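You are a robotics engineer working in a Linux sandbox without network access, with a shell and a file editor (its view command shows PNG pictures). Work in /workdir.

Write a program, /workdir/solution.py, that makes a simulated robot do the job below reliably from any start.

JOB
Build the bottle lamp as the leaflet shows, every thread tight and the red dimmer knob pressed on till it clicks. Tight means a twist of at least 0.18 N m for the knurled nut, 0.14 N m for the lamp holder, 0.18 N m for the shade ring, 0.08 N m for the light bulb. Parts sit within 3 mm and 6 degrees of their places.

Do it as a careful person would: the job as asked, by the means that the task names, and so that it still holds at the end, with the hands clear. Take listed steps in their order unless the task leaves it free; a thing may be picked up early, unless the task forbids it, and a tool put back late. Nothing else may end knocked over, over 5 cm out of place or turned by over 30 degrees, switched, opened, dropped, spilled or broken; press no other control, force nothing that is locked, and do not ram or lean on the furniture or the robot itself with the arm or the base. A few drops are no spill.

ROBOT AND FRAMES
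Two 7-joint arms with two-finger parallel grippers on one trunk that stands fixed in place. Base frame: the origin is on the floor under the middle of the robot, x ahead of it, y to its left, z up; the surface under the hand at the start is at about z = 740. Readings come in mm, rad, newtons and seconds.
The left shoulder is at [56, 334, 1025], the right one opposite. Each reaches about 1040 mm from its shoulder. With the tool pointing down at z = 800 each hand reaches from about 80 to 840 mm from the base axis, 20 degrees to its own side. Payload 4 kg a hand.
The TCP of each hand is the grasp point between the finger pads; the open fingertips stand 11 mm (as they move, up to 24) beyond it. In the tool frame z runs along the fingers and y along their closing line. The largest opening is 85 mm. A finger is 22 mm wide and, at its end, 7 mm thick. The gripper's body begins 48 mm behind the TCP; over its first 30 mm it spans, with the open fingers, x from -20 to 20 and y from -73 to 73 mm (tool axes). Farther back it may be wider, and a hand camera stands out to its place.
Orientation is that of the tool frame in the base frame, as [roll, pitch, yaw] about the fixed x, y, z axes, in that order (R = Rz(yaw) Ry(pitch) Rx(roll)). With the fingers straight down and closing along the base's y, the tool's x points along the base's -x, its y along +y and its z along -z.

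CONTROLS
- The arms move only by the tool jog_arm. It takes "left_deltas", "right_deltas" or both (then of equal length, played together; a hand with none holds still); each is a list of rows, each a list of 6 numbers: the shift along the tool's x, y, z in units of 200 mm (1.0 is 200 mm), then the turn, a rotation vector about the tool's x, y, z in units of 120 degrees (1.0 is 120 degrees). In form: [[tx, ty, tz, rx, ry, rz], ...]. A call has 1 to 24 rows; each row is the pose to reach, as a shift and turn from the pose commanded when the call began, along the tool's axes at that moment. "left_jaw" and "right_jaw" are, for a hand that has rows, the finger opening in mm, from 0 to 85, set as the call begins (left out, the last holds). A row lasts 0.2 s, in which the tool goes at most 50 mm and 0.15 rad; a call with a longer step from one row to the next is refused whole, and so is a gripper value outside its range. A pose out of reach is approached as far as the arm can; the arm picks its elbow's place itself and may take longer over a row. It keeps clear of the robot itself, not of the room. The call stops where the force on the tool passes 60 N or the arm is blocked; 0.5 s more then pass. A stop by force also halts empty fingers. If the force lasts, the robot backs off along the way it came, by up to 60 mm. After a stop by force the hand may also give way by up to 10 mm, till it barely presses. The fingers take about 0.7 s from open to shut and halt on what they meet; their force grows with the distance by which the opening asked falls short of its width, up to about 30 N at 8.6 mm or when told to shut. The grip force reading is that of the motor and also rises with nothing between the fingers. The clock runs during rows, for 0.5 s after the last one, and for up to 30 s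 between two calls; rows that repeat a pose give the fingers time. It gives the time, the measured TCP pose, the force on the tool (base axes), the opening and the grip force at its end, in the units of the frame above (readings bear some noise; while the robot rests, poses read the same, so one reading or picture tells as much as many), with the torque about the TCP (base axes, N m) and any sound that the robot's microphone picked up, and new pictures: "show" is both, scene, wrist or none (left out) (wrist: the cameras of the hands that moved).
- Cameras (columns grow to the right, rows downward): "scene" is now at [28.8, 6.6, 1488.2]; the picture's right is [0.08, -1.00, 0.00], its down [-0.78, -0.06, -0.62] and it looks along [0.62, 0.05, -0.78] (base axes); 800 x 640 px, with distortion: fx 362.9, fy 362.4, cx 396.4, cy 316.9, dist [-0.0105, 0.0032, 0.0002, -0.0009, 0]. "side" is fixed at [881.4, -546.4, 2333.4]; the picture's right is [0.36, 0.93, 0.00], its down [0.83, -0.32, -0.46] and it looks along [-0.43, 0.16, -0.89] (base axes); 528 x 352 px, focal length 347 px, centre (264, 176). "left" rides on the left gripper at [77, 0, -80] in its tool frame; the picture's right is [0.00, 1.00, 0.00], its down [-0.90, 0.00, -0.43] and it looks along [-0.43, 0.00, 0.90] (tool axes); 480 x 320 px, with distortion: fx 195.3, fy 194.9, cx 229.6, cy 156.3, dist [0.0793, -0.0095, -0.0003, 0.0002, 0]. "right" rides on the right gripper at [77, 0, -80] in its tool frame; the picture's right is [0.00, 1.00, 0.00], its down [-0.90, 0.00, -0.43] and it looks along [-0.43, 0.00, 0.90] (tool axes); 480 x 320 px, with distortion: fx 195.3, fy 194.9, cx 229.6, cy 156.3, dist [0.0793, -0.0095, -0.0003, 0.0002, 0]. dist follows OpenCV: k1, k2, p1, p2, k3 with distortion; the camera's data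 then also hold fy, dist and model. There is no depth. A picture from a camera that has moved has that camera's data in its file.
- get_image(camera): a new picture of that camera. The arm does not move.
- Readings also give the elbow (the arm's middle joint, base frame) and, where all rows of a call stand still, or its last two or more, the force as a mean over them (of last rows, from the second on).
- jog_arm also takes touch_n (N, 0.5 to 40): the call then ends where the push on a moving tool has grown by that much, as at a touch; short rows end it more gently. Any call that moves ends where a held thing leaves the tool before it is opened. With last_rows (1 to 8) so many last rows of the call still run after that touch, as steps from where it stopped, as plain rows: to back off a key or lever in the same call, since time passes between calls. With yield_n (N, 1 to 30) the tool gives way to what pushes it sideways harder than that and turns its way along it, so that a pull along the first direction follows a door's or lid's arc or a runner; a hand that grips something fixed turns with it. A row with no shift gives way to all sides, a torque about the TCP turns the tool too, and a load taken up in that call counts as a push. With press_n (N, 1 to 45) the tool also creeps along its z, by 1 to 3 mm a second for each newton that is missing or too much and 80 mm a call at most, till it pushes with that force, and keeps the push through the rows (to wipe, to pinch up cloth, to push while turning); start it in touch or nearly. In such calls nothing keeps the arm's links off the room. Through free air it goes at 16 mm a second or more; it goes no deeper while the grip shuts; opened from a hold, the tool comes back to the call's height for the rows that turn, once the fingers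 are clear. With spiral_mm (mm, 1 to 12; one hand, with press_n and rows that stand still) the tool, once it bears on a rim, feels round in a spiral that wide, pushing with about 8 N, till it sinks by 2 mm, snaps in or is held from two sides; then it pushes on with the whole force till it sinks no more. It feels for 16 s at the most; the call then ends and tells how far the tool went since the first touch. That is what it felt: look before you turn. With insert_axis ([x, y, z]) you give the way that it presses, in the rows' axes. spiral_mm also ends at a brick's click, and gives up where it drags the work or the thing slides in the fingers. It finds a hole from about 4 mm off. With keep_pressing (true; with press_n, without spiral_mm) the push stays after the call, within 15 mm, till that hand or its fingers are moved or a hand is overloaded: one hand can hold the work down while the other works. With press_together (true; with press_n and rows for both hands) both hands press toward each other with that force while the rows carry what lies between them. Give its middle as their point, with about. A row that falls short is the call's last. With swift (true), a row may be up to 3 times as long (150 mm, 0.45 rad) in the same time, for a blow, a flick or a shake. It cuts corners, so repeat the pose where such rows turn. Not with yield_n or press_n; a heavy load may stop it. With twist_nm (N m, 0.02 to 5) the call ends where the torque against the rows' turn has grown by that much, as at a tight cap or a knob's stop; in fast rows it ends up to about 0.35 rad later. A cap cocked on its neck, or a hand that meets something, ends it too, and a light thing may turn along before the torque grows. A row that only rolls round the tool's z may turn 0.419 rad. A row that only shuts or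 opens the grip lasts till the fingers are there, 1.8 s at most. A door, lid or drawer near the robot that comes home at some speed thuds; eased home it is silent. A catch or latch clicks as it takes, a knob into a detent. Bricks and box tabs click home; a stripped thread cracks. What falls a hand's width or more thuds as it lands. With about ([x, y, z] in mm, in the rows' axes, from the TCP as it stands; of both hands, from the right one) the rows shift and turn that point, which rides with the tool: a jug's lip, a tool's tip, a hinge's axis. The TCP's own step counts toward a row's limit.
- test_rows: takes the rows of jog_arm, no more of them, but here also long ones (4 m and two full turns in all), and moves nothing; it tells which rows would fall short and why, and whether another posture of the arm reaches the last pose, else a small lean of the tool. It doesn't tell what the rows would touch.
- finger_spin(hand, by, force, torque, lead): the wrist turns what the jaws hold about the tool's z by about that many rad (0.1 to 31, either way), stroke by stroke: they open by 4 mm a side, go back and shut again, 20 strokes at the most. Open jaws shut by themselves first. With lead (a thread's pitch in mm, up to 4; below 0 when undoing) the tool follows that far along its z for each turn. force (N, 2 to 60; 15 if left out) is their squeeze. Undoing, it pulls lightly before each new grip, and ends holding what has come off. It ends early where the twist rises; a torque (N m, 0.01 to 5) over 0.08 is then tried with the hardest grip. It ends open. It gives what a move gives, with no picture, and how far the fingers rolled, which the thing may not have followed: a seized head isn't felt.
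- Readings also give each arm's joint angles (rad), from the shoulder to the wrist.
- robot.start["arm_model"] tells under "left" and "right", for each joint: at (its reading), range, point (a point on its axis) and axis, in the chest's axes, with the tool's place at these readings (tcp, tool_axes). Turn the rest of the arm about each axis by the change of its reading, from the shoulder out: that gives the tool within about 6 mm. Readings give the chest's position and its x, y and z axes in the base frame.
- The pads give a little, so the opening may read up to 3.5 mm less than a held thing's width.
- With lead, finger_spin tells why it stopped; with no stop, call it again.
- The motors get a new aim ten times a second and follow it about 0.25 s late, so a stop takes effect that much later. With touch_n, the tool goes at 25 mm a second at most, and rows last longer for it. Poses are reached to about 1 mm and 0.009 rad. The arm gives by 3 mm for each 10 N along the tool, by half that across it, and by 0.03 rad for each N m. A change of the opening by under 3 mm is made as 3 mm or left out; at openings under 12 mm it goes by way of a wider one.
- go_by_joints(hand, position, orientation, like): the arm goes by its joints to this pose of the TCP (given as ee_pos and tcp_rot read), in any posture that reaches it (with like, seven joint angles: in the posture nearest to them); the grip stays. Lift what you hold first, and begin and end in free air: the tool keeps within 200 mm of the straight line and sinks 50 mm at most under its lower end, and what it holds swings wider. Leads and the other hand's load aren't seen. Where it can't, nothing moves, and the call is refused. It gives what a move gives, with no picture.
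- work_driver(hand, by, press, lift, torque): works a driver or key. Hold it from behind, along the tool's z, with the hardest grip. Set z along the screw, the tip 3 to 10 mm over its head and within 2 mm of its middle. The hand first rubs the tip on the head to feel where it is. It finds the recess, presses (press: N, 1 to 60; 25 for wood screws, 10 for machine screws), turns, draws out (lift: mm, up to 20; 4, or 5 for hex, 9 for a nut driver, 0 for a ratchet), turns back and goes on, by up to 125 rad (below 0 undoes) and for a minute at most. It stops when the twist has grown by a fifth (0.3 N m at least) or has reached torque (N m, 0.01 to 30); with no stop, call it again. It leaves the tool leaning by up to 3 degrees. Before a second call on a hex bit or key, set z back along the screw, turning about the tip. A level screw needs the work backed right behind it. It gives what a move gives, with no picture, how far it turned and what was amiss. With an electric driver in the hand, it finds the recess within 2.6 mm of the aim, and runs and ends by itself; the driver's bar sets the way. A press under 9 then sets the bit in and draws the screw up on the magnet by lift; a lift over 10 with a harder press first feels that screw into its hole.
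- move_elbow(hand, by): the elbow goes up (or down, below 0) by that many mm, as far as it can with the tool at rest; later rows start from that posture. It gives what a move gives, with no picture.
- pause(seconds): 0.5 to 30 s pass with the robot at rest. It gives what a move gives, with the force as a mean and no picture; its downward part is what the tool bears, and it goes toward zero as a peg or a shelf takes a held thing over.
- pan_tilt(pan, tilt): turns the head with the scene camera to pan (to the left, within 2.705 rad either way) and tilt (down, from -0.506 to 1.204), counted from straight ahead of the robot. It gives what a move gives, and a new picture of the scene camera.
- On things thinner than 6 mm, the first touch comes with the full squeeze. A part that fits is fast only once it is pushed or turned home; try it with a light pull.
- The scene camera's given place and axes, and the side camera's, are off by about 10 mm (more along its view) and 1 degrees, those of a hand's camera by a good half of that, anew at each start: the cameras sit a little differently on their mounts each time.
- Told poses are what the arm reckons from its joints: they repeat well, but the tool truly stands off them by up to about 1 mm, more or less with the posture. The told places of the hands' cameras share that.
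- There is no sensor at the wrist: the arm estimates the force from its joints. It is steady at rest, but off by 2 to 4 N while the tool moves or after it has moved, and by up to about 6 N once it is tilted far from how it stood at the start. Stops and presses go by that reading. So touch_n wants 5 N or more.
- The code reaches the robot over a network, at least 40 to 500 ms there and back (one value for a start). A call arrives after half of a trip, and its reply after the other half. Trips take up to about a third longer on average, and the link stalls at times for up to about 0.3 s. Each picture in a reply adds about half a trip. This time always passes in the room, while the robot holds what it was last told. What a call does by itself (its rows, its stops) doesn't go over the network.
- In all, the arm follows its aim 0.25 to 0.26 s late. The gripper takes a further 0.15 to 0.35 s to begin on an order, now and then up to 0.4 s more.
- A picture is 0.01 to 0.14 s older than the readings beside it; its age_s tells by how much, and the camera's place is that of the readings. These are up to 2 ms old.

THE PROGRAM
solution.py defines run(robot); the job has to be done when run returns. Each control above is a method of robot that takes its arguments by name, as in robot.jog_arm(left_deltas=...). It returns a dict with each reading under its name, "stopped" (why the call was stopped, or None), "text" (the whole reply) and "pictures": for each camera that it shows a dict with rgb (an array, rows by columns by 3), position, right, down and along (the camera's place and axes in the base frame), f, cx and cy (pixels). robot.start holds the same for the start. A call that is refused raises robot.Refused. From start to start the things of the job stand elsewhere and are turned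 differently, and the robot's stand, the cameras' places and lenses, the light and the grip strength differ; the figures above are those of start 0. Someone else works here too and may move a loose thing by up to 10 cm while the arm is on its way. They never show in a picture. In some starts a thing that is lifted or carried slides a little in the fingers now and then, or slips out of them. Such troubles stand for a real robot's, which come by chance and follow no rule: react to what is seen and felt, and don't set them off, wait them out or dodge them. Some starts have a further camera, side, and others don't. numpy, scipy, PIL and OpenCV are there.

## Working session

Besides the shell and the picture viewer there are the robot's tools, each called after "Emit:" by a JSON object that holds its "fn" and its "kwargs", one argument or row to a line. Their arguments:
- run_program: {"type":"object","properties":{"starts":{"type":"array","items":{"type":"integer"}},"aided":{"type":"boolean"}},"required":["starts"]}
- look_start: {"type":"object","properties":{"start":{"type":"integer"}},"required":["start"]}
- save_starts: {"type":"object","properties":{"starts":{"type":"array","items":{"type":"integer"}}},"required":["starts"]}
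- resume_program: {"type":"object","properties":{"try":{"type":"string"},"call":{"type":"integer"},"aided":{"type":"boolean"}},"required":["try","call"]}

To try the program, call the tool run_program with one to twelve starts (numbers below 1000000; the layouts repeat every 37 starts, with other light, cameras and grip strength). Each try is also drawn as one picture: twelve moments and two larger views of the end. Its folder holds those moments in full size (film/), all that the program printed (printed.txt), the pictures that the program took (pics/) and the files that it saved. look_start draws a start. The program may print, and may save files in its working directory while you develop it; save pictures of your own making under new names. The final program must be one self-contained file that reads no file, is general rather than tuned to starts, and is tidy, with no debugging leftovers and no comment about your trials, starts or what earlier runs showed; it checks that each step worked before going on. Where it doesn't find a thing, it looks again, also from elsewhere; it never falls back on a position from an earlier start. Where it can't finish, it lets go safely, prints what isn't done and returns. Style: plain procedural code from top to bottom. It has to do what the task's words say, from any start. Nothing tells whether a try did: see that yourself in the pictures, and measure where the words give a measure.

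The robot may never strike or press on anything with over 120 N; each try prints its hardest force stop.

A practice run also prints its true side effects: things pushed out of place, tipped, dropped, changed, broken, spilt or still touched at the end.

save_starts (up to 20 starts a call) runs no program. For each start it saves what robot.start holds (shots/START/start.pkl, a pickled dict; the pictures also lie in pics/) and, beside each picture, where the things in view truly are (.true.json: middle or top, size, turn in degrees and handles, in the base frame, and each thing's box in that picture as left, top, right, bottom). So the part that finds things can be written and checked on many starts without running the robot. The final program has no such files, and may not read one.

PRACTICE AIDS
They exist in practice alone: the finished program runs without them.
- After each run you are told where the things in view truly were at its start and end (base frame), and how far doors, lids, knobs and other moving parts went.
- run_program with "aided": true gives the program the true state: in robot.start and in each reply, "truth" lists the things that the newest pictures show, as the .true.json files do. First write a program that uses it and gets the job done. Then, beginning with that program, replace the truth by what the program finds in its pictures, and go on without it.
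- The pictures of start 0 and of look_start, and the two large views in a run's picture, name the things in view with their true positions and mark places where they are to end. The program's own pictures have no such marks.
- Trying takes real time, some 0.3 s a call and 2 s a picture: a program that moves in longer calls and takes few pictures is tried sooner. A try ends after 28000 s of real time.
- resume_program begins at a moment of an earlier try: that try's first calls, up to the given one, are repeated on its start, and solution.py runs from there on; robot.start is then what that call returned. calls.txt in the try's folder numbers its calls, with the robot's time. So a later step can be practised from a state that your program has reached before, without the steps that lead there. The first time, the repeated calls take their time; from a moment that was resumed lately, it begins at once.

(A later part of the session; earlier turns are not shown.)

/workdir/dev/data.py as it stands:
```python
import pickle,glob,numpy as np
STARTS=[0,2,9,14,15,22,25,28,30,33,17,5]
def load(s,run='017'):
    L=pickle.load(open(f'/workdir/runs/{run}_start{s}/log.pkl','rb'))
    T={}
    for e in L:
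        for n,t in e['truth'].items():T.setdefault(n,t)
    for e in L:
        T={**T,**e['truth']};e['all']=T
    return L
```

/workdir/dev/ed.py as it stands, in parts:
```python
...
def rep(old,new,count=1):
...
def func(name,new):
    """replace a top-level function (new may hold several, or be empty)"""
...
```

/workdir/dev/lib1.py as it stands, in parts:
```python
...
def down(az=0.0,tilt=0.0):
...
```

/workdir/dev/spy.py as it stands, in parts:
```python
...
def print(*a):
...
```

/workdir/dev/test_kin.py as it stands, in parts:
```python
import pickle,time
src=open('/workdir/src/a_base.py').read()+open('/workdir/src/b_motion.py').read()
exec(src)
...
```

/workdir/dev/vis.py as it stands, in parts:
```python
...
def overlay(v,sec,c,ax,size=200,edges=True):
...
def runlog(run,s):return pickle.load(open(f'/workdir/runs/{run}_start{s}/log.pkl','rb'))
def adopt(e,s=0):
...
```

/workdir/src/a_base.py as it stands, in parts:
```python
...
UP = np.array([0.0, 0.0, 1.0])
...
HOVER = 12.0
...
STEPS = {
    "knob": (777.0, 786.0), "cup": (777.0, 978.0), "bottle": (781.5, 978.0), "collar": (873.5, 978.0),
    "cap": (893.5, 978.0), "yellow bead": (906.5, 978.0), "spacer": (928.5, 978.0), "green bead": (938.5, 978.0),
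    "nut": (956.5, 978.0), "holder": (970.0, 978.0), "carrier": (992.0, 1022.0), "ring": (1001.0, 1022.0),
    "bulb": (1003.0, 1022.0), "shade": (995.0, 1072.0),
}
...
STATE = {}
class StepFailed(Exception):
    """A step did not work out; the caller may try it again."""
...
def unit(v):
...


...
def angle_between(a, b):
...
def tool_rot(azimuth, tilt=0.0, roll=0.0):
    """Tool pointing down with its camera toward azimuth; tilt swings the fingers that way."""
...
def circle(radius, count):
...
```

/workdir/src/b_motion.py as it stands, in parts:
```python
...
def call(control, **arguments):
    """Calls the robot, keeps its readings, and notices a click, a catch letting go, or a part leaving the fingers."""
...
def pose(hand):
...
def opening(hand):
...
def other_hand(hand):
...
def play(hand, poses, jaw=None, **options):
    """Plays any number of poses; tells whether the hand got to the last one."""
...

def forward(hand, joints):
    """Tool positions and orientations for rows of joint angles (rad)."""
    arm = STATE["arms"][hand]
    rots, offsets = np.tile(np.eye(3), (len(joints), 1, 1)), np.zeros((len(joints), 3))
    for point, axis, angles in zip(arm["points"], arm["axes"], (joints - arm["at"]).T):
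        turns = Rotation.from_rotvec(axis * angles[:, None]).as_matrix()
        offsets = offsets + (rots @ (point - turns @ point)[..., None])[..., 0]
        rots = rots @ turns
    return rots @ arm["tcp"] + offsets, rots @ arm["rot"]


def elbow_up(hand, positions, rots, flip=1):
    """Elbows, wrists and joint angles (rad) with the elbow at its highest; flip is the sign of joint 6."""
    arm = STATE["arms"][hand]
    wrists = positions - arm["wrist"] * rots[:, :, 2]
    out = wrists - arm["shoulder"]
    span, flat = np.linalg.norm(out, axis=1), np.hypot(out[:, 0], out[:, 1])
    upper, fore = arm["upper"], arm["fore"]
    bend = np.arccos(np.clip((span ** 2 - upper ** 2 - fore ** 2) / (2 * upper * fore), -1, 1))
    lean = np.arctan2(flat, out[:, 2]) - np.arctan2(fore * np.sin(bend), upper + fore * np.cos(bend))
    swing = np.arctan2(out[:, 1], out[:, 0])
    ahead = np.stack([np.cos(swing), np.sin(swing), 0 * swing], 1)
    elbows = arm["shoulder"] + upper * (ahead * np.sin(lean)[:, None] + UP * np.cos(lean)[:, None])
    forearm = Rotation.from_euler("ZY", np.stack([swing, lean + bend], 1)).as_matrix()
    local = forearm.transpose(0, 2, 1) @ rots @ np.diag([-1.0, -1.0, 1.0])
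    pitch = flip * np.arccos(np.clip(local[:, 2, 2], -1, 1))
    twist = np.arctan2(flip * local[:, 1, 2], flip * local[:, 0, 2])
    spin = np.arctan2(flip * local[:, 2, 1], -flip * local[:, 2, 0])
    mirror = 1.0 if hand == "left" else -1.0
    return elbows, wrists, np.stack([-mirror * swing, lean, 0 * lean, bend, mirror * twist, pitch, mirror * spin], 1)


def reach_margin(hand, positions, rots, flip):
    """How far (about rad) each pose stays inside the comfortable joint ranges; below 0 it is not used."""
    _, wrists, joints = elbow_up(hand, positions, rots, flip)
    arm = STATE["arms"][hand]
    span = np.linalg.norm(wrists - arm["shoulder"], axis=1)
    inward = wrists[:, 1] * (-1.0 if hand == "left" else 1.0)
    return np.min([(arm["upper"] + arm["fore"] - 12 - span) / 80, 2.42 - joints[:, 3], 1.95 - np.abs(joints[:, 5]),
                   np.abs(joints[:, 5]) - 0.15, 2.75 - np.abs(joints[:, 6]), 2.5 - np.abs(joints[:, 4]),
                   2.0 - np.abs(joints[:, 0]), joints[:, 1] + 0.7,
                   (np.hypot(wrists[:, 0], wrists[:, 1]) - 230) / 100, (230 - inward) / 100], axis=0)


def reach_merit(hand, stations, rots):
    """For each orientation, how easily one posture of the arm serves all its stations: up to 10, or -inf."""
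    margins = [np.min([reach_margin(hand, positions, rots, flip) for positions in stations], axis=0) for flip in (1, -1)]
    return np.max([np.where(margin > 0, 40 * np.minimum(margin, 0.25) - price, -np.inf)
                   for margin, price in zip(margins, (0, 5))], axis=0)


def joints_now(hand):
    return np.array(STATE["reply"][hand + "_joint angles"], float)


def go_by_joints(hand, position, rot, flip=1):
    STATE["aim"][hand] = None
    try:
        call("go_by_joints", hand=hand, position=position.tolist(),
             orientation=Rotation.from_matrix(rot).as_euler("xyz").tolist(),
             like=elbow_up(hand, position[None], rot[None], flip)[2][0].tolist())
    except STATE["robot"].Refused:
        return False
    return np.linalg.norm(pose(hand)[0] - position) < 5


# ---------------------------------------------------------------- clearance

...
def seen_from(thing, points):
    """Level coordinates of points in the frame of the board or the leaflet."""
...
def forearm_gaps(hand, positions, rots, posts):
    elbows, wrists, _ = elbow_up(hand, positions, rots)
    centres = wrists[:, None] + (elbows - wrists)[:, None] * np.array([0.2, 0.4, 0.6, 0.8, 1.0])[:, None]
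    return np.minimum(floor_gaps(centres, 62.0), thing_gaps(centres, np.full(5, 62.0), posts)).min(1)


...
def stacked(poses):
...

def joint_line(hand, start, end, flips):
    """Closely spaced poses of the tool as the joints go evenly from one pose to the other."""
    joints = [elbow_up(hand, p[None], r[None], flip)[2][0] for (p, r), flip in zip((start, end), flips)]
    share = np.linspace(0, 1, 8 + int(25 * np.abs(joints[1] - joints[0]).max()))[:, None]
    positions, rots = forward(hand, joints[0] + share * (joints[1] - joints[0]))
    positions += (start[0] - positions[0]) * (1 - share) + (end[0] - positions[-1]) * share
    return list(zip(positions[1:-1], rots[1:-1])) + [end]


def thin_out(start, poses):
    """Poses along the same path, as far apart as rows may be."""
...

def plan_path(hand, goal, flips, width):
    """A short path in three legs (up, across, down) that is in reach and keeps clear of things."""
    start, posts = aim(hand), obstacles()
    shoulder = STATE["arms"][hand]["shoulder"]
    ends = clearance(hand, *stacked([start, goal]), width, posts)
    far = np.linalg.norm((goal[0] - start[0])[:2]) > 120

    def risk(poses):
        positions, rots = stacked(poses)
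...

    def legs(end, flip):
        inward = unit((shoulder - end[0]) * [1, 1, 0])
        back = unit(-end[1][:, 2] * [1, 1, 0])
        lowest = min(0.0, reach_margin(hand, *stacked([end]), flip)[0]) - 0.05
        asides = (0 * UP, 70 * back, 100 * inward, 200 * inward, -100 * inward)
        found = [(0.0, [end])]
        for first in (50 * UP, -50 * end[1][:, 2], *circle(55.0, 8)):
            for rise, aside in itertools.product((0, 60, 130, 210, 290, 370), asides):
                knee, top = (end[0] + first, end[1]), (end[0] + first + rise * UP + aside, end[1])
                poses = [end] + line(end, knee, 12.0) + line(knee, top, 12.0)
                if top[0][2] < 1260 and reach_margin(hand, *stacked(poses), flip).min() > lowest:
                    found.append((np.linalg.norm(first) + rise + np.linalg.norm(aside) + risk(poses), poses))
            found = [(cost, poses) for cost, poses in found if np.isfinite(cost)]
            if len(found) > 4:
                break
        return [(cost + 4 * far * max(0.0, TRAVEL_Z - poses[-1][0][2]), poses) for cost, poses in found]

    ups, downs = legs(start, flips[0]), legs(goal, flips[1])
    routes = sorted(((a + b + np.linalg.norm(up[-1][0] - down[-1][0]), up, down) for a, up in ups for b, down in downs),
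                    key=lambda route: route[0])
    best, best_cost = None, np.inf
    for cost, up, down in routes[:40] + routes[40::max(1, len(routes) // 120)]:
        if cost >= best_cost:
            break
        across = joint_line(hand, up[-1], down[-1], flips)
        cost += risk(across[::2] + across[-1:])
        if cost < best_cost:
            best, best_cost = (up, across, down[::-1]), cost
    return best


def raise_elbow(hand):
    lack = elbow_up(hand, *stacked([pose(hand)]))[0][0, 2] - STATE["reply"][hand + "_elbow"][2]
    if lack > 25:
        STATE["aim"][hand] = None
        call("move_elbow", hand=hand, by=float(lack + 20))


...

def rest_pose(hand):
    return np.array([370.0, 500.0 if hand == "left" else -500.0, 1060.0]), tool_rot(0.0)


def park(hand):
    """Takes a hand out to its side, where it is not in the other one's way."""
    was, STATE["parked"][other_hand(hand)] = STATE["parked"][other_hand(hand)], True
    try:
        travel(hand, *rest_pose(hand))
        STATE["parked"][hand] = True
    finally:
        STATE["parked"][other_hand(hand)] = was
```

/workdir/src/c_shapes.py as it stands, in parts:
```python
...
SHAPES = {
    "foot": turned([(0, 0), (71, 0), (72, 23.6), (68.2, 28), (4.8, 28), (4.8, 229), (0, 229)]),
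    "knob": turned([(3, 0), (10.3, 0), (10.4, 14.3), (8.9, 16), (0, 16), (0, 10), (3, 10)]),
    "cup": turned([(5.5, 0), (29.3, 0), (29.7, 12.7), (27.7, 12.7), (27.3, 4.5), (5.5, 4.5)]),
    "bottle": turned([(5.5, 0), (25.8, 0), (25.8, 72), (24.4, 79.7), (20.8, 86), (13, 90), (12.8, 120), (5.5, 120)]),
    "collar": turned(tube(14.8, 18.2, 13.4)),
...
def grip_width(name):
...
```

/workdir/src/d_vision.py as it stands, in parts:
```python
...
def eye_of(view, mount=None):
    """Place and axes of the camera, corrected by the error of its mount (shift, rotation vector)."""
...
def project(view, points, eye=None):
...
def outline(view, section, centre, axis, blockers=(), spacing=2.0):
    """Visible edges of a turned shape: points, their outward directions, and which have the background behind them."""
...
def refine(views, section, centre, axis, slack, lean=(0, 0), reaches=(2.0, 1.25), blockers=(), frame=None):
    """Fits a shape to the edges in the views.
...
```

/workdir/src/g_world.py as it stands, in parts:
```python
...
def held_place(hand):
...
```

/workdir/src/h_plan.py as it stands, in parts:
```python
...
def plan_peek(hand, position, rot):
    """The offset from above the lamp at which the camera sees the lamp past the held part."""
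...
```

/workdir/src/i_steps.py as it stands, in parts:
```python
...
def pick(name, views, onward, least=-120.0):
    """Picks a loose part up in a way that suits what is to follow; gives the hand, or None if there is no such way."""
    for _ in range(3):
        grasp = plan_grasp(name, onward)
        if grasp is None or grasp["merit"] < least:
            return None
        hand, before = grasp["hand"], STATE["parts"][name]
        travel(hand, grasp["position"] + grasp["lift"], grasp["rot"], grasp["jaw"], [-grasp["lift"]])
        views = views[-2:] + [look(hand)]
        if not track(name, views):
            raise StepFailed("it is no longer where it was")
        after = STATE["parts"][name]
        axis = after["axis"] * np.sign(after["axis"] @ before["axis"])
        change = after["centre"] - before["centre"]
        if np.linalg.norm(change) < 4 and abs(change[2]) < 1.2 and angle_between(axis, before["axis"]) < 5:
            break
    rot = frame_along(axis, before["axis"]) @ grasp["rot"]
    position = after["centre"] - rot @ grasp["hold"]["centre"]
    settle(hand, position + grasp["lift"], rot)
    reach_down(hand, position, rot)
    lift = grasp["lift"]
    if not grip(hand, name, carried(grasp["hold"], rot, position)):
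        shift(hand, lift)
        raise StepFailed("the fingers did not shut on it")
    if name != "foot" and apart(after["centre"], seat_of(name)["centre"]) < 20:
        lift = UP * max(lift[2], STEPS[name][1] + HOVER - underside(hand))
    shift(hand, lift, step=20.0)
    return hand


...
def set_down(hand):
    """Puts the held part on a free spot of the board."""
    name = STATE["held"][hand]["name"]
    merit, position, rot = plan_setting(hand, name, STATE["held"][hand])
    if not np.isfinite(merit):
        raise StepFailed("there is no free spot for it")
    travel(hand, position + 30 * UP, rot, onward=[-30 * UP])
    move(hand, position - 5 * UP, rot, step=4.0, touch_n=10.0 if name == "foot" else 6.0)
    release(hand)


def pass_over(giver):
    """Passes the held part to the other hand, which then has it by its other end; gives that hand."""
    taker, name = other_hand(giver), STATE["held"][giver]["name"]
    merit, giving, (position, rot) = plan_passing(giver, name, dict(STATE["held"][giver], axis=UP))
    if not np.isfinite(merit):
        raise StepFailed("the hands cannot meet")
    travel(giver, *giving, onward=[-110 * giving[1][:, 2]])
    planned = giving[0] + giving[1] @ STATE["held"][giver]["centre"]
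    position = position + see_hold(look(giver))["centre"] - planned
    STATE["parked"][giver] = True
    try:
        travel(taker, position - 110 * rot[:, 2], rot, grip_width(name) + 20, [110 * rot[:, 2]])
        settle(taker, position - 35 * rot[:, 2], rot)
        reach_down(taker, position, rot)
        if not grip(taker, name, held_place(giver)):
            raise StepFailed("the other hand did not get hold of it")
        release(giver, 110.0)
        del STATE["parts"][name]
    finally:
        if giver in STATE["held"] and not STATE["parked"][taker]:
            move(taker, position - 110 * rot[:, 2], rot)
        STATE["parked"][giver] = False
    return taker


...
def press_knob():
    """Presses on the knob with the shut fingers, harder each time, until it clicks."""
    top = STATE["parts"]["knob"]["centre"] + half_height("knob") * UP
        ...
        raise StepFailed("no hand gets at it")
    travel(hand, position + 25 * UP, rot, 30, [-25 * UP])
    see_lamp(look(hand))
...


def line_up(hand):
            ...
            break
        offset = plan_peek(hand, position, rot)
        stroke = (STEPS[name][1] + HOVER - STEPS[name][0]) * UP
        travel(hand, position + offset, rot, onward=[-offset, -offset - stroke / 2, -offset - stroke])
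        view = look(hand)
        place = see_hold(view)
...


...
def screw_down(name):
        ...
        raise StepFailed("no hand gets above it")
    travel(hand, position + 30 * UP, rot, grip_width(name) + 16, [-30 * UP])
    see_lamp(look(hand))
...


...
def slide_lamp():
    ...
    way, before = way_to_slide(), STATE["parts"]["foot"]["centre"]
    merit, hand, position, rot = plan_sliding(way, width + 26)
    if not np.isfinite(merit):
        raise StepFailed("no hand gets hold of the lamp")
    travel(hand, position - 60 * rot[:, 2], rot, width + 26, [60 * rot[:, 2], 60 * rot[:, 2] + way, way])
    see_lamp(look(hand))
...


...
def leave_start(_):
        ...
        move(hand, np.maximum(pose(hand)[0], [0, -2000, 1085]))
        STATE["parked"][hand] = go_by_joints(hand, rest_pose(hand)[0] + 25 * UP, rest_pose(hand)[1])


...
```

View /workdir/tmp/o.png

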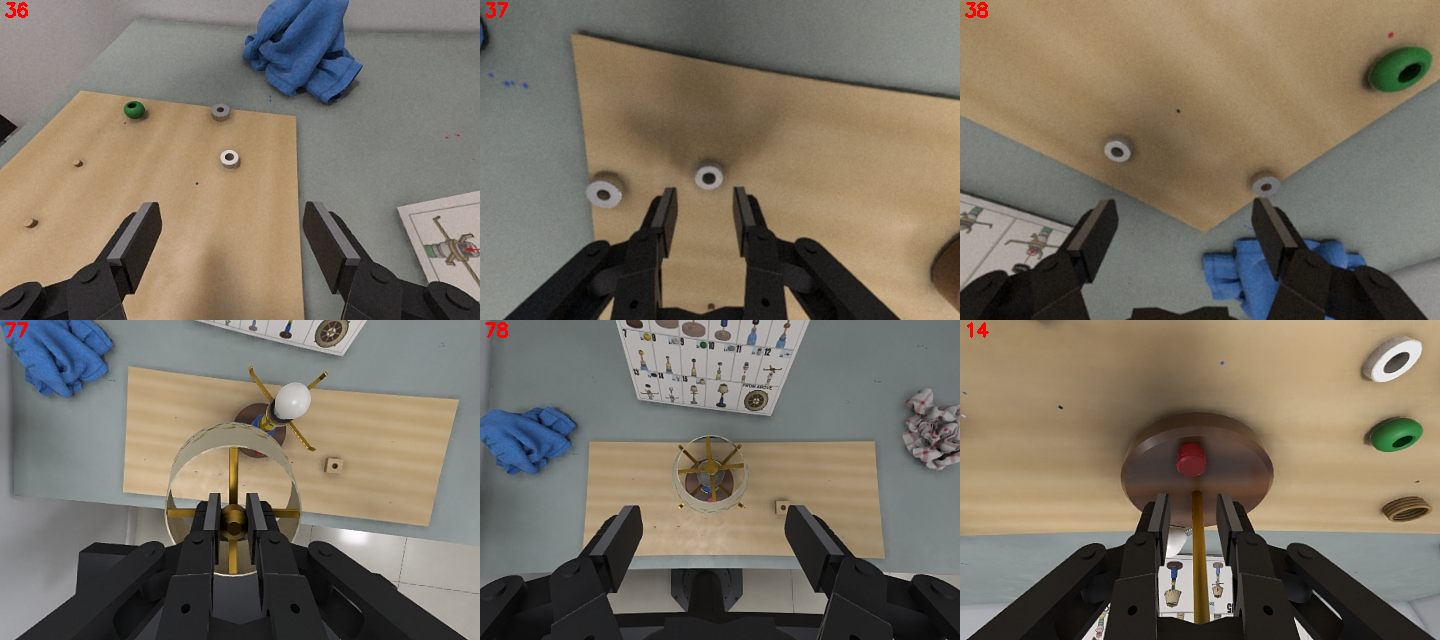

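```bash
cd /workdir && export OMP_NUM_THREADS=1 OPENBLAS_NUM_THREADS=1; grep -n -i 'nut\|look' runs/020_start33/detail.txt | awk '/STEP nut/{f=1} f' | head -14 | cut -c1-130; grep 'nut' runs/020_start33/detail.txt | head -1; ONLY=spacer python3 tmp/replay.py track 020:3; cat > tmp/t.py <<'EOF'
exec(open('/workdir/dev/vis.py').read())
L=runlog('020',33);ims=[]
ks=[k for k,e in enumerate(L) if e['step']=='nut'][:3]
for k in ks:
    e=L[k];v=adopt(e,33);p=L[k+1]['state']['parts'].get('nut') if k+1<len(L) else None
    im=np.ascontiguousarray(e['pic']['rgb'][:,:,::-1].astype(np.uint8))
    if p:
        for u in project(v,outline(v,SHAPES['nut'],p['centre'],p['axis'])[0]):cv2.circle(im,tuple(u.astype(int)),0,(0,0,255))
        print(p['centre'],seen_from('leaflet',p['centre']),seen_from('board',p['centre']))
    ims.append(im)
cv2.imwrite('/workdir/tmp/o.png',np.hstack(ims))
EOF
python3 tmp/t.py
```

```text
189:   577 STEP nut
190:   580      look #47 r [823.  93. 795.] [60. 60.  0.] 
191:   580  inspect nut score 0.24 err [ 311.4 -273.9   -0.9] tilt 44(0) !! 
194:   580 FAILED nut: there is no way to pick it up ['fit_part', 'put_on', 'fetch']
195:   584      look #48 r [809.  76. 845.] [60. 60. -0.] 
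196:   584  inspect nut none 
197:   587      look #49 r [789. 104. 922.] [40. 45. -0.] 
198:   590        look #50 r [824.  -4. 846.] [60. 60. -0.] 
199:   590    inspect nut score 0.52 err [ 325.4 -355.9    0.3] tilt 66(0) !! 
200:   590  hunt nut 
203:   590 FAILED nut: there is no way to pick it up ['fit_part', 'put_on', 'fetch']
204:   593      look #51 r [825.  -6. 846.] [60. 60. -0.] 
205:   593  inspect nut score 0.52 err [ 325.3 -355.3    0.3] tilt 66(0) !! 
208:   593 FAILED nut: there is no way to pick it up ['fit_part', 'put_on', 'fetch']
            nut score 0.58 err [ 307.4 -284.1   -0.4] tilt 49(0) !!
3#37 spacer      track True 0.70 0.83  -9.6  18.9   0.0 t  0 !!
3#41 spacer      track True 0.69 0.80   0.2  -0.3   0.0 t  0
[863.35 167.07 753.14] [  8.57 -50.4 ] [290.06  93.97]
[877.62  87.62 754.19] [   3.9  -130.98] [304.26  14.52]
```

View /workdir/tmp/o.png

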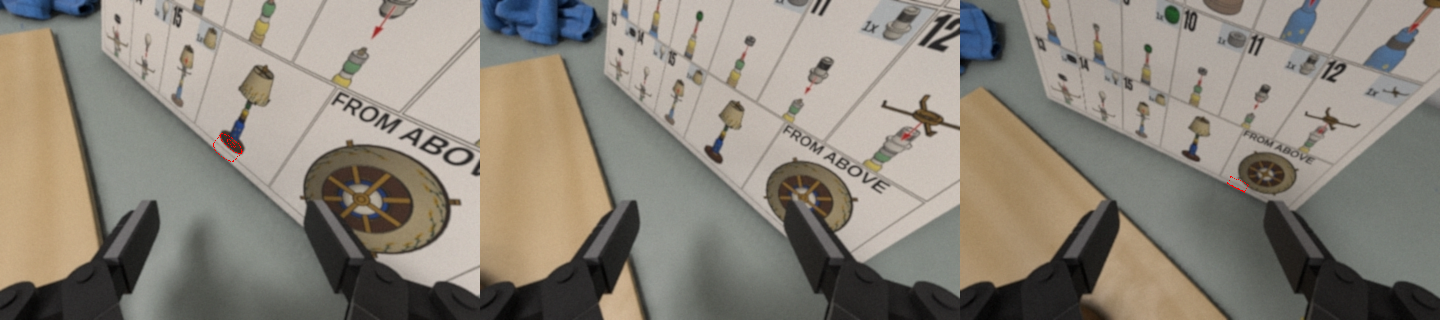

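```bash
cd /workdir && export OMP_NUM_THREADS=1 OPENBLAS_NUM_THREADS=1; cat > tmp/e1.py <<'EOF'
exec(open('/workdir/dev/ed.py').read())
func('forward',open('/workdir/src/b_motion.py').read().split('def forward')[1].split('def elbow_up')[0].join(['def forward','']))
rep('''def elbow_up(hand, positions, rots, flip=1):
    """Elbows, wrists and joint angles (rad) with the elbow at its highest; flip is the sign of joint 6."""''','''def elbow_up(hand, positions, rots):
    """Elbows, wrists and joint angles (rad) in the arm's usual posture, with the elbow at its highest."""''')
rep('''    pitch = flip * np.arccos(np.clip(local[:, 2, 2], -1, 1))
    twist = np.arctan2(flip * local[:, 1, 2], flip * local[:, 0, 2])
    spin = np.arctan2(flip * local[:, 2, 1], -flip * local[:, 2, 0])
''','''    pitch = np.arccos(np.clip(local[:, 2, 2], -1, 1))
    twist, spin = np.arctan2(local[:, 1, 2], local[:, 0, 2]), np.arctan2(local[:, 2, 1], -local[:, 2, 0])
''')
rep('def reach_margin(hand, positions, rots, flip):','def reach_margin(hand, positions, rots):')
rep('elbow_up(hand, positions, rots, flip)\n    arm','elbow_up(hand, positions, rots)\n    arm')
rep('''1.95 - np.abs(joints[:, 5]),
                   np.abs(joints[:, 5]) - 0.15, 2.75''','''1.95 - joints[:, 5],
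                   joints[:, 5] - 0.2, 2.75''')
func('reach_merit','''
def reach_merit(hand, stations, rots):
    """For each orientation, how easily the arm serves all its stations: up to 10, or -inf."""
    margin = np.min([reach_margin(hand, positions, rots) for positions in stations], axis=0)
    return np.where(margin > 0, 40 * np.minimum(margin, 0.25), -np.inf)
''')
func('joints_now','''
def usual_joints(hand, place):
    return elbow_up(hand, place[0][None], place[1][None])[2][0]
''')
func('go_by_joints','''
def unwind(hand):
    """Takes the hand to its resting place by the joints, if the arm is not in its usual posture there already."""
    position, rot = rest_pose(hand)
    joints = usual_joints(hand, (position, rot))
    if np.abs(STATE["reply"][hand + "_joint angles"] - joints).max() > 0.7 or np.linalg.norm(pose(hand)[0] - position) > 30:
        STATE["aim"][hand] = None
        call("go_by_joints", hand=hand, position=(position + 25 * UP).tolist(),
             orientation=Rotation.from_matrix(rot).as_euler("xyz").tolist(), like=joints.tolist())
    STATE["parked"][hand] = True
''')
s=open('/workdir/src/b_motion.py').read()
blk=s[s.index('def unwind'):s.index('# ---------------------------------------------------------------- clearance')]
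s=s.replace(blk,'');open('/workdir/src/b_motion.py','w').write(s)
rep('def joint_line(hand, start, end, flips):','def joint_line(hand, start, end):')
rep("joints = [elbow_up(hand, p[None], r[None], flip)[2][0] for (p, r), flip in zip((start, end), flips)]","joints = [usual_joints(hand, start), usual_joints(hand, end)]")
rep('def plan_path(hand, goal, flips, width):','def plan_path(hand, goal, width):')
rep('def legs(end, flip):','def legs(end):')
rep('reach_margin(hand, *stacked([end]), flip)','reach_margin(hand, *stacked([end]))')
rep('reach_margin(hand, *stacked(poses), flip)','reach_margin(hand, *stacked(poses))')
rep('legs(start, flips[0]), legs(goal, flips[1])','legs(start), legs(goal)')
rep('joint_line(hand, up[-1], down[-1], flips)','joint_line(hand, up[-1], down[-1])')
rep('best, best_cost = (up, across, down[::-1]), cost','best, best_cost = up + across + down[::-1], cost')
rep('by=float(lack + 20))','by=float(min(lack + 20, 400)))')
func('rest_pose','');func('park','')
func('travel','''
def follow(hand, position, rot, jaw=None):
    """Takes the hand along a clear path toward a pose; tells whether it got there."""
    path = plan_path(hand, (position, rot), max(opening(hand), jaw or 0))
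    if path is None:
        raise StepFailed("no clear way for the %s hand" % hand)
    play(hand, thin_out(path[0], path), jaw)
    if STATE["reply"]["stopped"]:
        raise StepFailed("the %s hand was stopped on its way" % hand)
    raise_elbow(hand)
    now = pose(hand)
    return np.linalg.norm(now[0] - position) < 4 and Rotation.from_matrix(now[1].T @ rot).magnitude() < 0.06


def rest_pose(hand):
    return np.array([370.0, 500.0 if hand == "left" else -500.0, 1060.0]), tool_rot(0.0)


'''+blk.rstrip()+'''


def park(hand):
    """Takes a hand out to its side, where it is not in the other one's way."""
    position, rot = rest_pose(hand)
    if not follow(hand, position, rot):
        follow(hand, position, pose(hand)[1])
    if np.linalg.norm(pose(hand)[0] - position) > 150:
        raise StepFailed("the %s hand does not get out of the way" % hand)
    unwind(hand)


def travel(hand, position, rot, jaw=None):
    """Takes the hand to a pose, by way of its resting place if the arm's posture does not get there."""
    if not STATE["parked"][other_hand(hand)]:
        park(other_hand(hand))
    for _ in range(2):
        STATE["parked"][hand] = False
        if follow(hand, position, rot, jaw):
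            return
        park(hand)
    raise StepFailed("the %s hand does not get to its pose" % hand)
''')
rep('grasp["jaw"], [-grasp["lift"]])','grasp["jaw"])')
rep('rot, onward=[-30 * UP])','rot)')
rep('travel(giver, *giving, onward=[-110 * giving[1][:, 2]])','travel(giver, *giving)')
rep('grip_width(name) + 20, [110 * rot[:, 2]])','grip_width(name) + 20)')
rep('rot, 30, [-25 * UP])','rot, 30)')
rep('''        offset = plan_peek(hand, position, rot)
        stroke = (STEPS[name][1] + HOVER - STEPS[name][0]) * UP
        travel(hand, position + offset, rot, onward=[-offset, -offset - stroke / 2, -offset - stroke])
''','''        travel(hand, position + plan_peek(hand, position, rot), rot)
''')
rep('grip_width(name) + 16, [-30 * UP])','grip_width(name) + 16)')
rep('width + 26, [60 * rot[:, 2], 60 * rot[:, 2] + way, way])','width + 26)')
rep('''        STATE["parked"][hand] = go_by_joints(hand, rest_pose(hand)[0] + 25 * UP, rest_pose(hand)[1])
''','''        unwind(hand)
''')
EOF
python3 tmp/e1.py; grep -n 'flip\|onward=' src/*.py | grep -v flipped; ONLY=bulb,holder,nut,spacer python3 tmp/replay.py lamp 020:15 020:1 020:3 020:4 020:22 | cut -c1-130
```

```text
15#42 spacer      on lamp 0.6 true 0 0.62 0.73   0.9   0.1   0.1 t  0 foot [0.9 0.1]
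15#50 nut         on lamp 8.8 true 10 0.71 0.85   0.7   0.6  -0.2 t  0 foot [0.7 0.6]
15#52 nut         on lamp -0.7 true 0 0.69 0.87   1.1   0.4  -0.7 t  0 foot [1.1 0.4]
15#56 holder      on lamp 4.2 true 5 0.45 0.67   0.8   1.1  -0.8 t  0 foot [0.8 1.1]
15#58 holder      on lamp -0.2 true 0 0.46 0.68   1.2   0.0  -0.2 t  0 foot [1.2 0. ]
15#72 bulb        on lamp None true -272 0.03 0.23  50.3 -219.0 270.5 t-71 !! / 0.06 0.23  50.3 -219.0 298.3 t-71 !! foot [ 0.3 -0
15#73 bulb        on lamp None true -272 0.03 0.22  50.5 -219.1 270.5 t-71 !! / 0.05 0.18  50.5 -219.1 297.2 t-71 !! foot [ 0.5 -0
15#82 bulb        on lamp None true 8 0.19 0.26   1.0   1.0  -9.6 t  0 !! foot [1. 1.]
15#83 bulb        on lamp None true 8 0.20 0.28   1.2   0.9 -10.3 t  0 !! foot [1.2 0.9]
1#45 spacer      on lamp 0.1 true 0 0.69 0.85  -0.3  -0.3  -0.4 t  0 foot [-0.3 -0.3]
1#53 nut         on lamp 9.4 true 10 0.83 0.94  -0.2  -0.4   0.4 t  0 foot [-0.2 -0.4]
1#55 nut         on lamp -1.3 true 0 0.70 0.85  -0.8  -0.1  -1.3 t  0 foot [-0.8 -0.1]
1#61 holder      on lamp 3.9 true 5 0.65 0.67  -0.0   0.8  -1.1 t  0 foot [-0.   0.8]
1#63 holder      on lamp -0.2 true 0 0.64 0.70  -0.4   0.9  -0.2 t  0 foot [-0.4  0.9]
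1#77 bulb        on lamp 8.5 true 8 0.39 0.61   0.1   0.9  -0.0 t  0 foot [0.1 0.9]
1#79 bulb        on lamp 0.3 true 0 0.52 0.72  -0.5   1.4   0.8 t  0 foot [-0.5  1.4]
3#43 spacer      on lamp -0.5 true 0 0.62 0.83  -0.1  -0.6  -1.0 t  0 foot [ 0.9 -0.6]
3#54 nut         on lamp 9.4 true 10 0.63 0.85   0.7  -0.5   0.4 t  0 foot [ 0.7 -0.5]
3#56 nut         on lamp 0.1 true 0 0.58 0.79   0.9  -0.4   0.1 t  0 foot [ 0.9 -0.4]
3#60 holder      on lamp 3.9 true 5 0.46 0.67   0.9  -0.1  -1.1 t  0 foot [ 0.9 -0.1]
3#62 holder      on lamp -0.3 true 0 0.44 0.67   0.6  -0.5  -0.3 t  0 foot [ 0.6 -0.5]
3#77 bulb        on lamp 8.9 true 8 0.66 0.83   0.1   0.9   0.4 t  0 foot [0.1 0.9]
3#79 bulb        on lamp 0.3 true 0 0.65 0.79   1.6  -0.8   0.8 t  0 foot [ 1.6 -0.8]
4#41 spacer      on lamp 0.4 true 0 0.66 0.78   0.3  -0.3  -0.1 t  0 foot [ 0.3 -1.3]
4#58 nut         on lamp 8.7 true 10 0.51 0.71   1.2  -1.5  -0.3 t  0 foot [ 1.2 -1.5]
4#60 nut         on lamp -0.3 true 0 0.53 0.80   1.2  -1.5  -0.3 t  0 foot [ 1.2 -1.5]
4#64 holder      on lamp 4.4 true 5 0.73 0.75   0.4  -1.1  -0.6 t  0 foot [ 0.4 -1.1]
4#66 holder      on lamp -0.2 true 0 0.69 0.72   0.6  -1.1  -0.2 t  0 foot [ 0.6 -1.1]
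4#81 bulb        on lamp 8.2 true 8 0.56 0.83   0.1  -1.1  -0.3 t  0 foot [ 0.1 -1.1]
4#83 bulb        on lamp 0.1 true 0 0.58 0.79   0.0   0.8   0.6 t  0 foot [0.  0.8]
22#45 spacer      on lamp 0.5 true 0 0.55 0.80   0.3  -0.0  -0.0 t  0 foot [ 0.3 -0. ]
22#53 nut         on lamp 8.3 true 10 0.34 0.77   1.0   1.3  -0.7 t  0 foot [1.  1.3]
22#55 nut         on lamp -0.5 true 0 0.36 0.72   1.2   1.1  -0.5 t  0 foot [1.2 1.1]
22#59 holder      on lamp 4.5 true 5 0.74 0.75   0.6  -0.7  -0.5 t  0 foot [ 0.6 -0.7]
22#61 holder      on lamp 0.1 true 0 0.69 0.73   0.3  -0.0   0.1 t  0 foot [ 0.3 -0. ]
22#76 bulb        on lamp 8.5 true 8 0.66 0.74   0.7  -0.1   0.0 t  0 foot [ 0.7 -0.1]
22#78 bulb        on lamp 0.3 true 0 0.67 0.77   0.6  -0.1   0.8 t  0 foot [ 0.6 -0.1]
```

```bash
cd /workdir && export OMP_NUM_THREADS=1 OPENBLAS_NUM_THREADS=1; cat runs/020_*/detail.txt | awk '/STEP/{n=$3} /lower_part/{print n,$3,$5}' | python3 -c "
import sys,collections
D=collections.defaultdict(list)
for l in sys.stdin:
    n,ok,u=l.split();D[n].append(u+('' if ok=='True' else '!'))
for k,v in D.items():print(k,' '.join(v))
"; cat > tmp/t.py <<'EOF'
exec(open('/workdir/dev/vis.py').read())
ims=[]
for s in (8,3,1,22):
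  L=runlog('020',s)
  for k,e in enumerate(L):
    if e['step']=='shade' and e['ctx'][-1:]==['line_up']:
        v=adopt(e,s);pose=lambda h:v['tool'];g=held_place(v['hand']);sec=SHAPES['shade']-47*np.eye(8)[1];piv=g['centre']+47*g['axis'];rot=v['tool'][1]
        t=e['all']['lamp shade'];print(s,k,'truth',t['centre'],t['tilt'],'prior',g['centre'],'side',rot[:,1])
        for lean,sl in(((0,0),(.2,2,0)),((3,0),(.2,2,.3)),((3,3),(.3,2,.3))):
            side=rot[:,1];across=unit(np.cross(piv-eye_of(v)[0],side));fr=np.array([side,across,np.cross(side,across)]).T
            for d in (0,-3,3) if lean[0] else (0,):
                c,a,sup=refine([v],sec,piv,Rotation.from_rotvec(np.radians(d)*side).apply(g['axis']),sl,lean,(2,1.25,1.25),frame=fr)
                print('  ',lean,d,'sup %.2f'%sup,'tilt %.1f'%angle_between(a,UP),'err',c-47*a-np.array(t['centre']),'rim shift',(c-105*a-piv+105*g['axis']))
        ims.append(overlay(v,SHAPES['shade'],g['centre'],g['axis'],380))
cv2.imwrite('/workdir/tmp/o.png',np.hstack(ims[:4]))
EOF
python3 tmp/t.py
```

```text
knob 778.8 778.5 778.8 778.8 779.1 778.8 778.2 778.8 778.7 778.8 778.5 778.8
cup 776.9 776.6 777.1 777.3 776.9 777.2 777.5 776.9 776.8 777.0 776.8
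bottle 784.3 782.0 782.3 782.3 782.0 781.9 781.9 782.1 782.1 782.0 781.4
collar 874.1 874.0 873.9 874.7 874.7 874.5 874.2 874.6 874.7 873.6 874.1
cap 894.4 893.5 893.4 893.6 893.6 893.8 893.9 894.0 893.6 892.9 894.0
yellow 907.0 906.9 907.1 907.3 906.8 906.6 910.1 906.8 907.6 907.1 909.8
spacer 929.4 928.9 929.1 930.1 932.2 929.1 929.0 929.8 929.5 929.7 929.4
green 939.8 938.4 939.1 938.2 938.8 938.9 938.7 938.7 939.6 938.1 941.3
nut 965.8 965.9 965.7 966.2 965.4 965.3 966.0 965.7 966.0 966.0
holder 975.8 975.8 976.9 975.0 975.2 975.8 974.7 974.7 975.1
carrier 992.1 992.6 992.3 991.8 992.6 992.1 992.5 992.2 992.8
ring 1007.2 1006.1 1007.2 1007.2 1007.6 1007.3 1007.2 1007.1 1007.4
bulb 1012.2 1012.2 1007.4 1012.9 1008.2 1013.4 1014.3 1012.1 1010.5 1011.9
shade 994.9 996.2 995.2 997.2 996.2 995.0 997.5
8 77 truth [451.0, 53.0, 1145.0] 4 prior [ 449.5    52.81 1145.61] side [ 0.11 -0.99 -0.01]
   (0, 0) 0 sup 0.47 tilt 0.5 err [-0.91 -0.1   0.42] rim shift [ 0.59  0.09 -0.19]
   (3, 0) 0 sup 0.48 tilt 0.6 err [-0.7  -0.06  1.34] rim shift [1.02 0.16 0.74]
   (3, 0) -3 sup 0.42 tilt 1.9 err [-1.98 -0.27  1.86] rim shift [-2.53 -0.3   1.28]
   (3, 0) 3 sup 0.57 tilt 3.3 err [0.64 0.26 3.13] rim shift [5.23 0.8  2.62]
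   (3, 3) 0 sup 0.49 tilt 0.5 err [-0.71 -0.07  1.36] rim shift [ 1.02 -0.15  0.75]
   (3, 3) -3 sup 0.41 tilt 1.9 err [-2.   -0.26  1.81] rim shift [-2.57 -0.37  1.23]
   (3, 3) 3 sup 0.60 tilt 3.3 err [0.58 0.41 3.15] rim shift [5.24 0.55 2.64]
3 85 truth [586.0, -4.0, 1144.0] 3 prior [ 585.68   -6.2  1144.18] side [ 1.   -0.07 -0.  ]
   (0, 0) 0 sup 0.44 tilt 0.4 err [-0.25 -1.45  0.04] rim shift [ 0.07  0.75 -0.14]
   (3, 0) 0 sup 0.57 tilt 1.6 err [-0.14 -0.97  1.42] rim shift [0.32 3.09 1.26]
   (3, 0) -3 sup 0.47 tilt 4.9 err [-0.39 -3.54  1.13] rim shift [-0.41 -6.03  1.16]
   (3, 0) 3 sup 0.66 tilt 3.0 err [-0.13 -0.12  0.77] rim shift [0.43 5.3  0.66]
   (3, 3) 0 sup 0.59 tilt 1.5 err [ 0.05 -1.02  1.5 ] rim shift [0.85 2.92 1.34]
   (3, 3) -3 sup 0.48 tilt 4.8 err [-0.35 -3.63  1.38] rim shift [-0.24 -6.09  1.4 ]
   (3, 3) 3 sup 0.66 tilt 3.0 err [-0.14 -0.12  0.76] rim shift [0.38 5.29 0.66]
1 82 truth [349.0, -23.0, 1144.0] 1 prior [ 349.97  -23.69 1144.27] side [ 0.77 -0.64 -0.  ]
   (0, 0) 0 sup 0.60 tilt 0.4 err [ 0.65 -0.4   0.27] rim shift [-0.33  0.29 -0.  ]
   (3, 0) 0 sup 0.59 tilt 0.4 err [ 0.92 -0.68 -1.13] rim shift [-0.04  0.02 -1.41]
   (3, 0) -3 sup 0.46 tilt 4.1 err [-0.61 -2.41  2.02] rim shift [-4.   -4.65  1.9 ]
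   (3, 0) 3 sup 0.42 tilt 2.7 err [2.12 0.68 1.46] rim shift [3.1  3.71 1.25]
   (3, 3) 0 sup 0.60 tilt 0.5 err [ 0.89 -0.64 -1.13] rim shift [-0.24  0.23 -1.4 ]
   (3, 3) -3 sup 0.49 tilt 4.0 err [-0.63 -2.37  2.04] rim shift [-4.07 -4.47  1.91]
   (3, 3) 3 sup 0.41 tilt 2.7 err [2.07 0.76 1.51] rim shift [2.83 4.01 1.3 ]
22 81 truth [439.0, 167.0, 1146.0] 0 prior [ 438.87  166.49 1146.21] side [ 0.53 -0.85 -0.  ]
   (0, 0) 0 sup 0.62 tilt 0.3 err [ 0.16 -0.44  0.16] rim shift [ 0.3   0.06 -0.05]
   (3, 0) 0 sup 0.62 tilt 0.3 err [ 0.18 -0.49  0.98] rim shift [0.39 0.07 0.77]
   (3, 0) -3 sup 0.53 tilt 5.1 err [-1.75 -1.63  1.38] rim shift [-5.91 -3.83  1.4 ]
   (3, 0) 3 sup 0.56 tilt 1.2 err [1.28 0.39 2.95] rim shift [2.48 1.57 2.75]
   (3, 3) 0 sup 0.61 tilt 0.1 err [ 0.2  -0.51  0.96] rim shift [ 0.53 -0.15  0.75]
   (3, 3) -3 sup 0.53 tilt 5.1 err [-1.83 -1.51  1.37] rim shift [-6.26 -3.34  1.39]
   (3, 3) 3 sup 0.56 tilt 1.2 err [1.25 0.36 2.91] rim shift [2.51 1.32 2.7 ]
```

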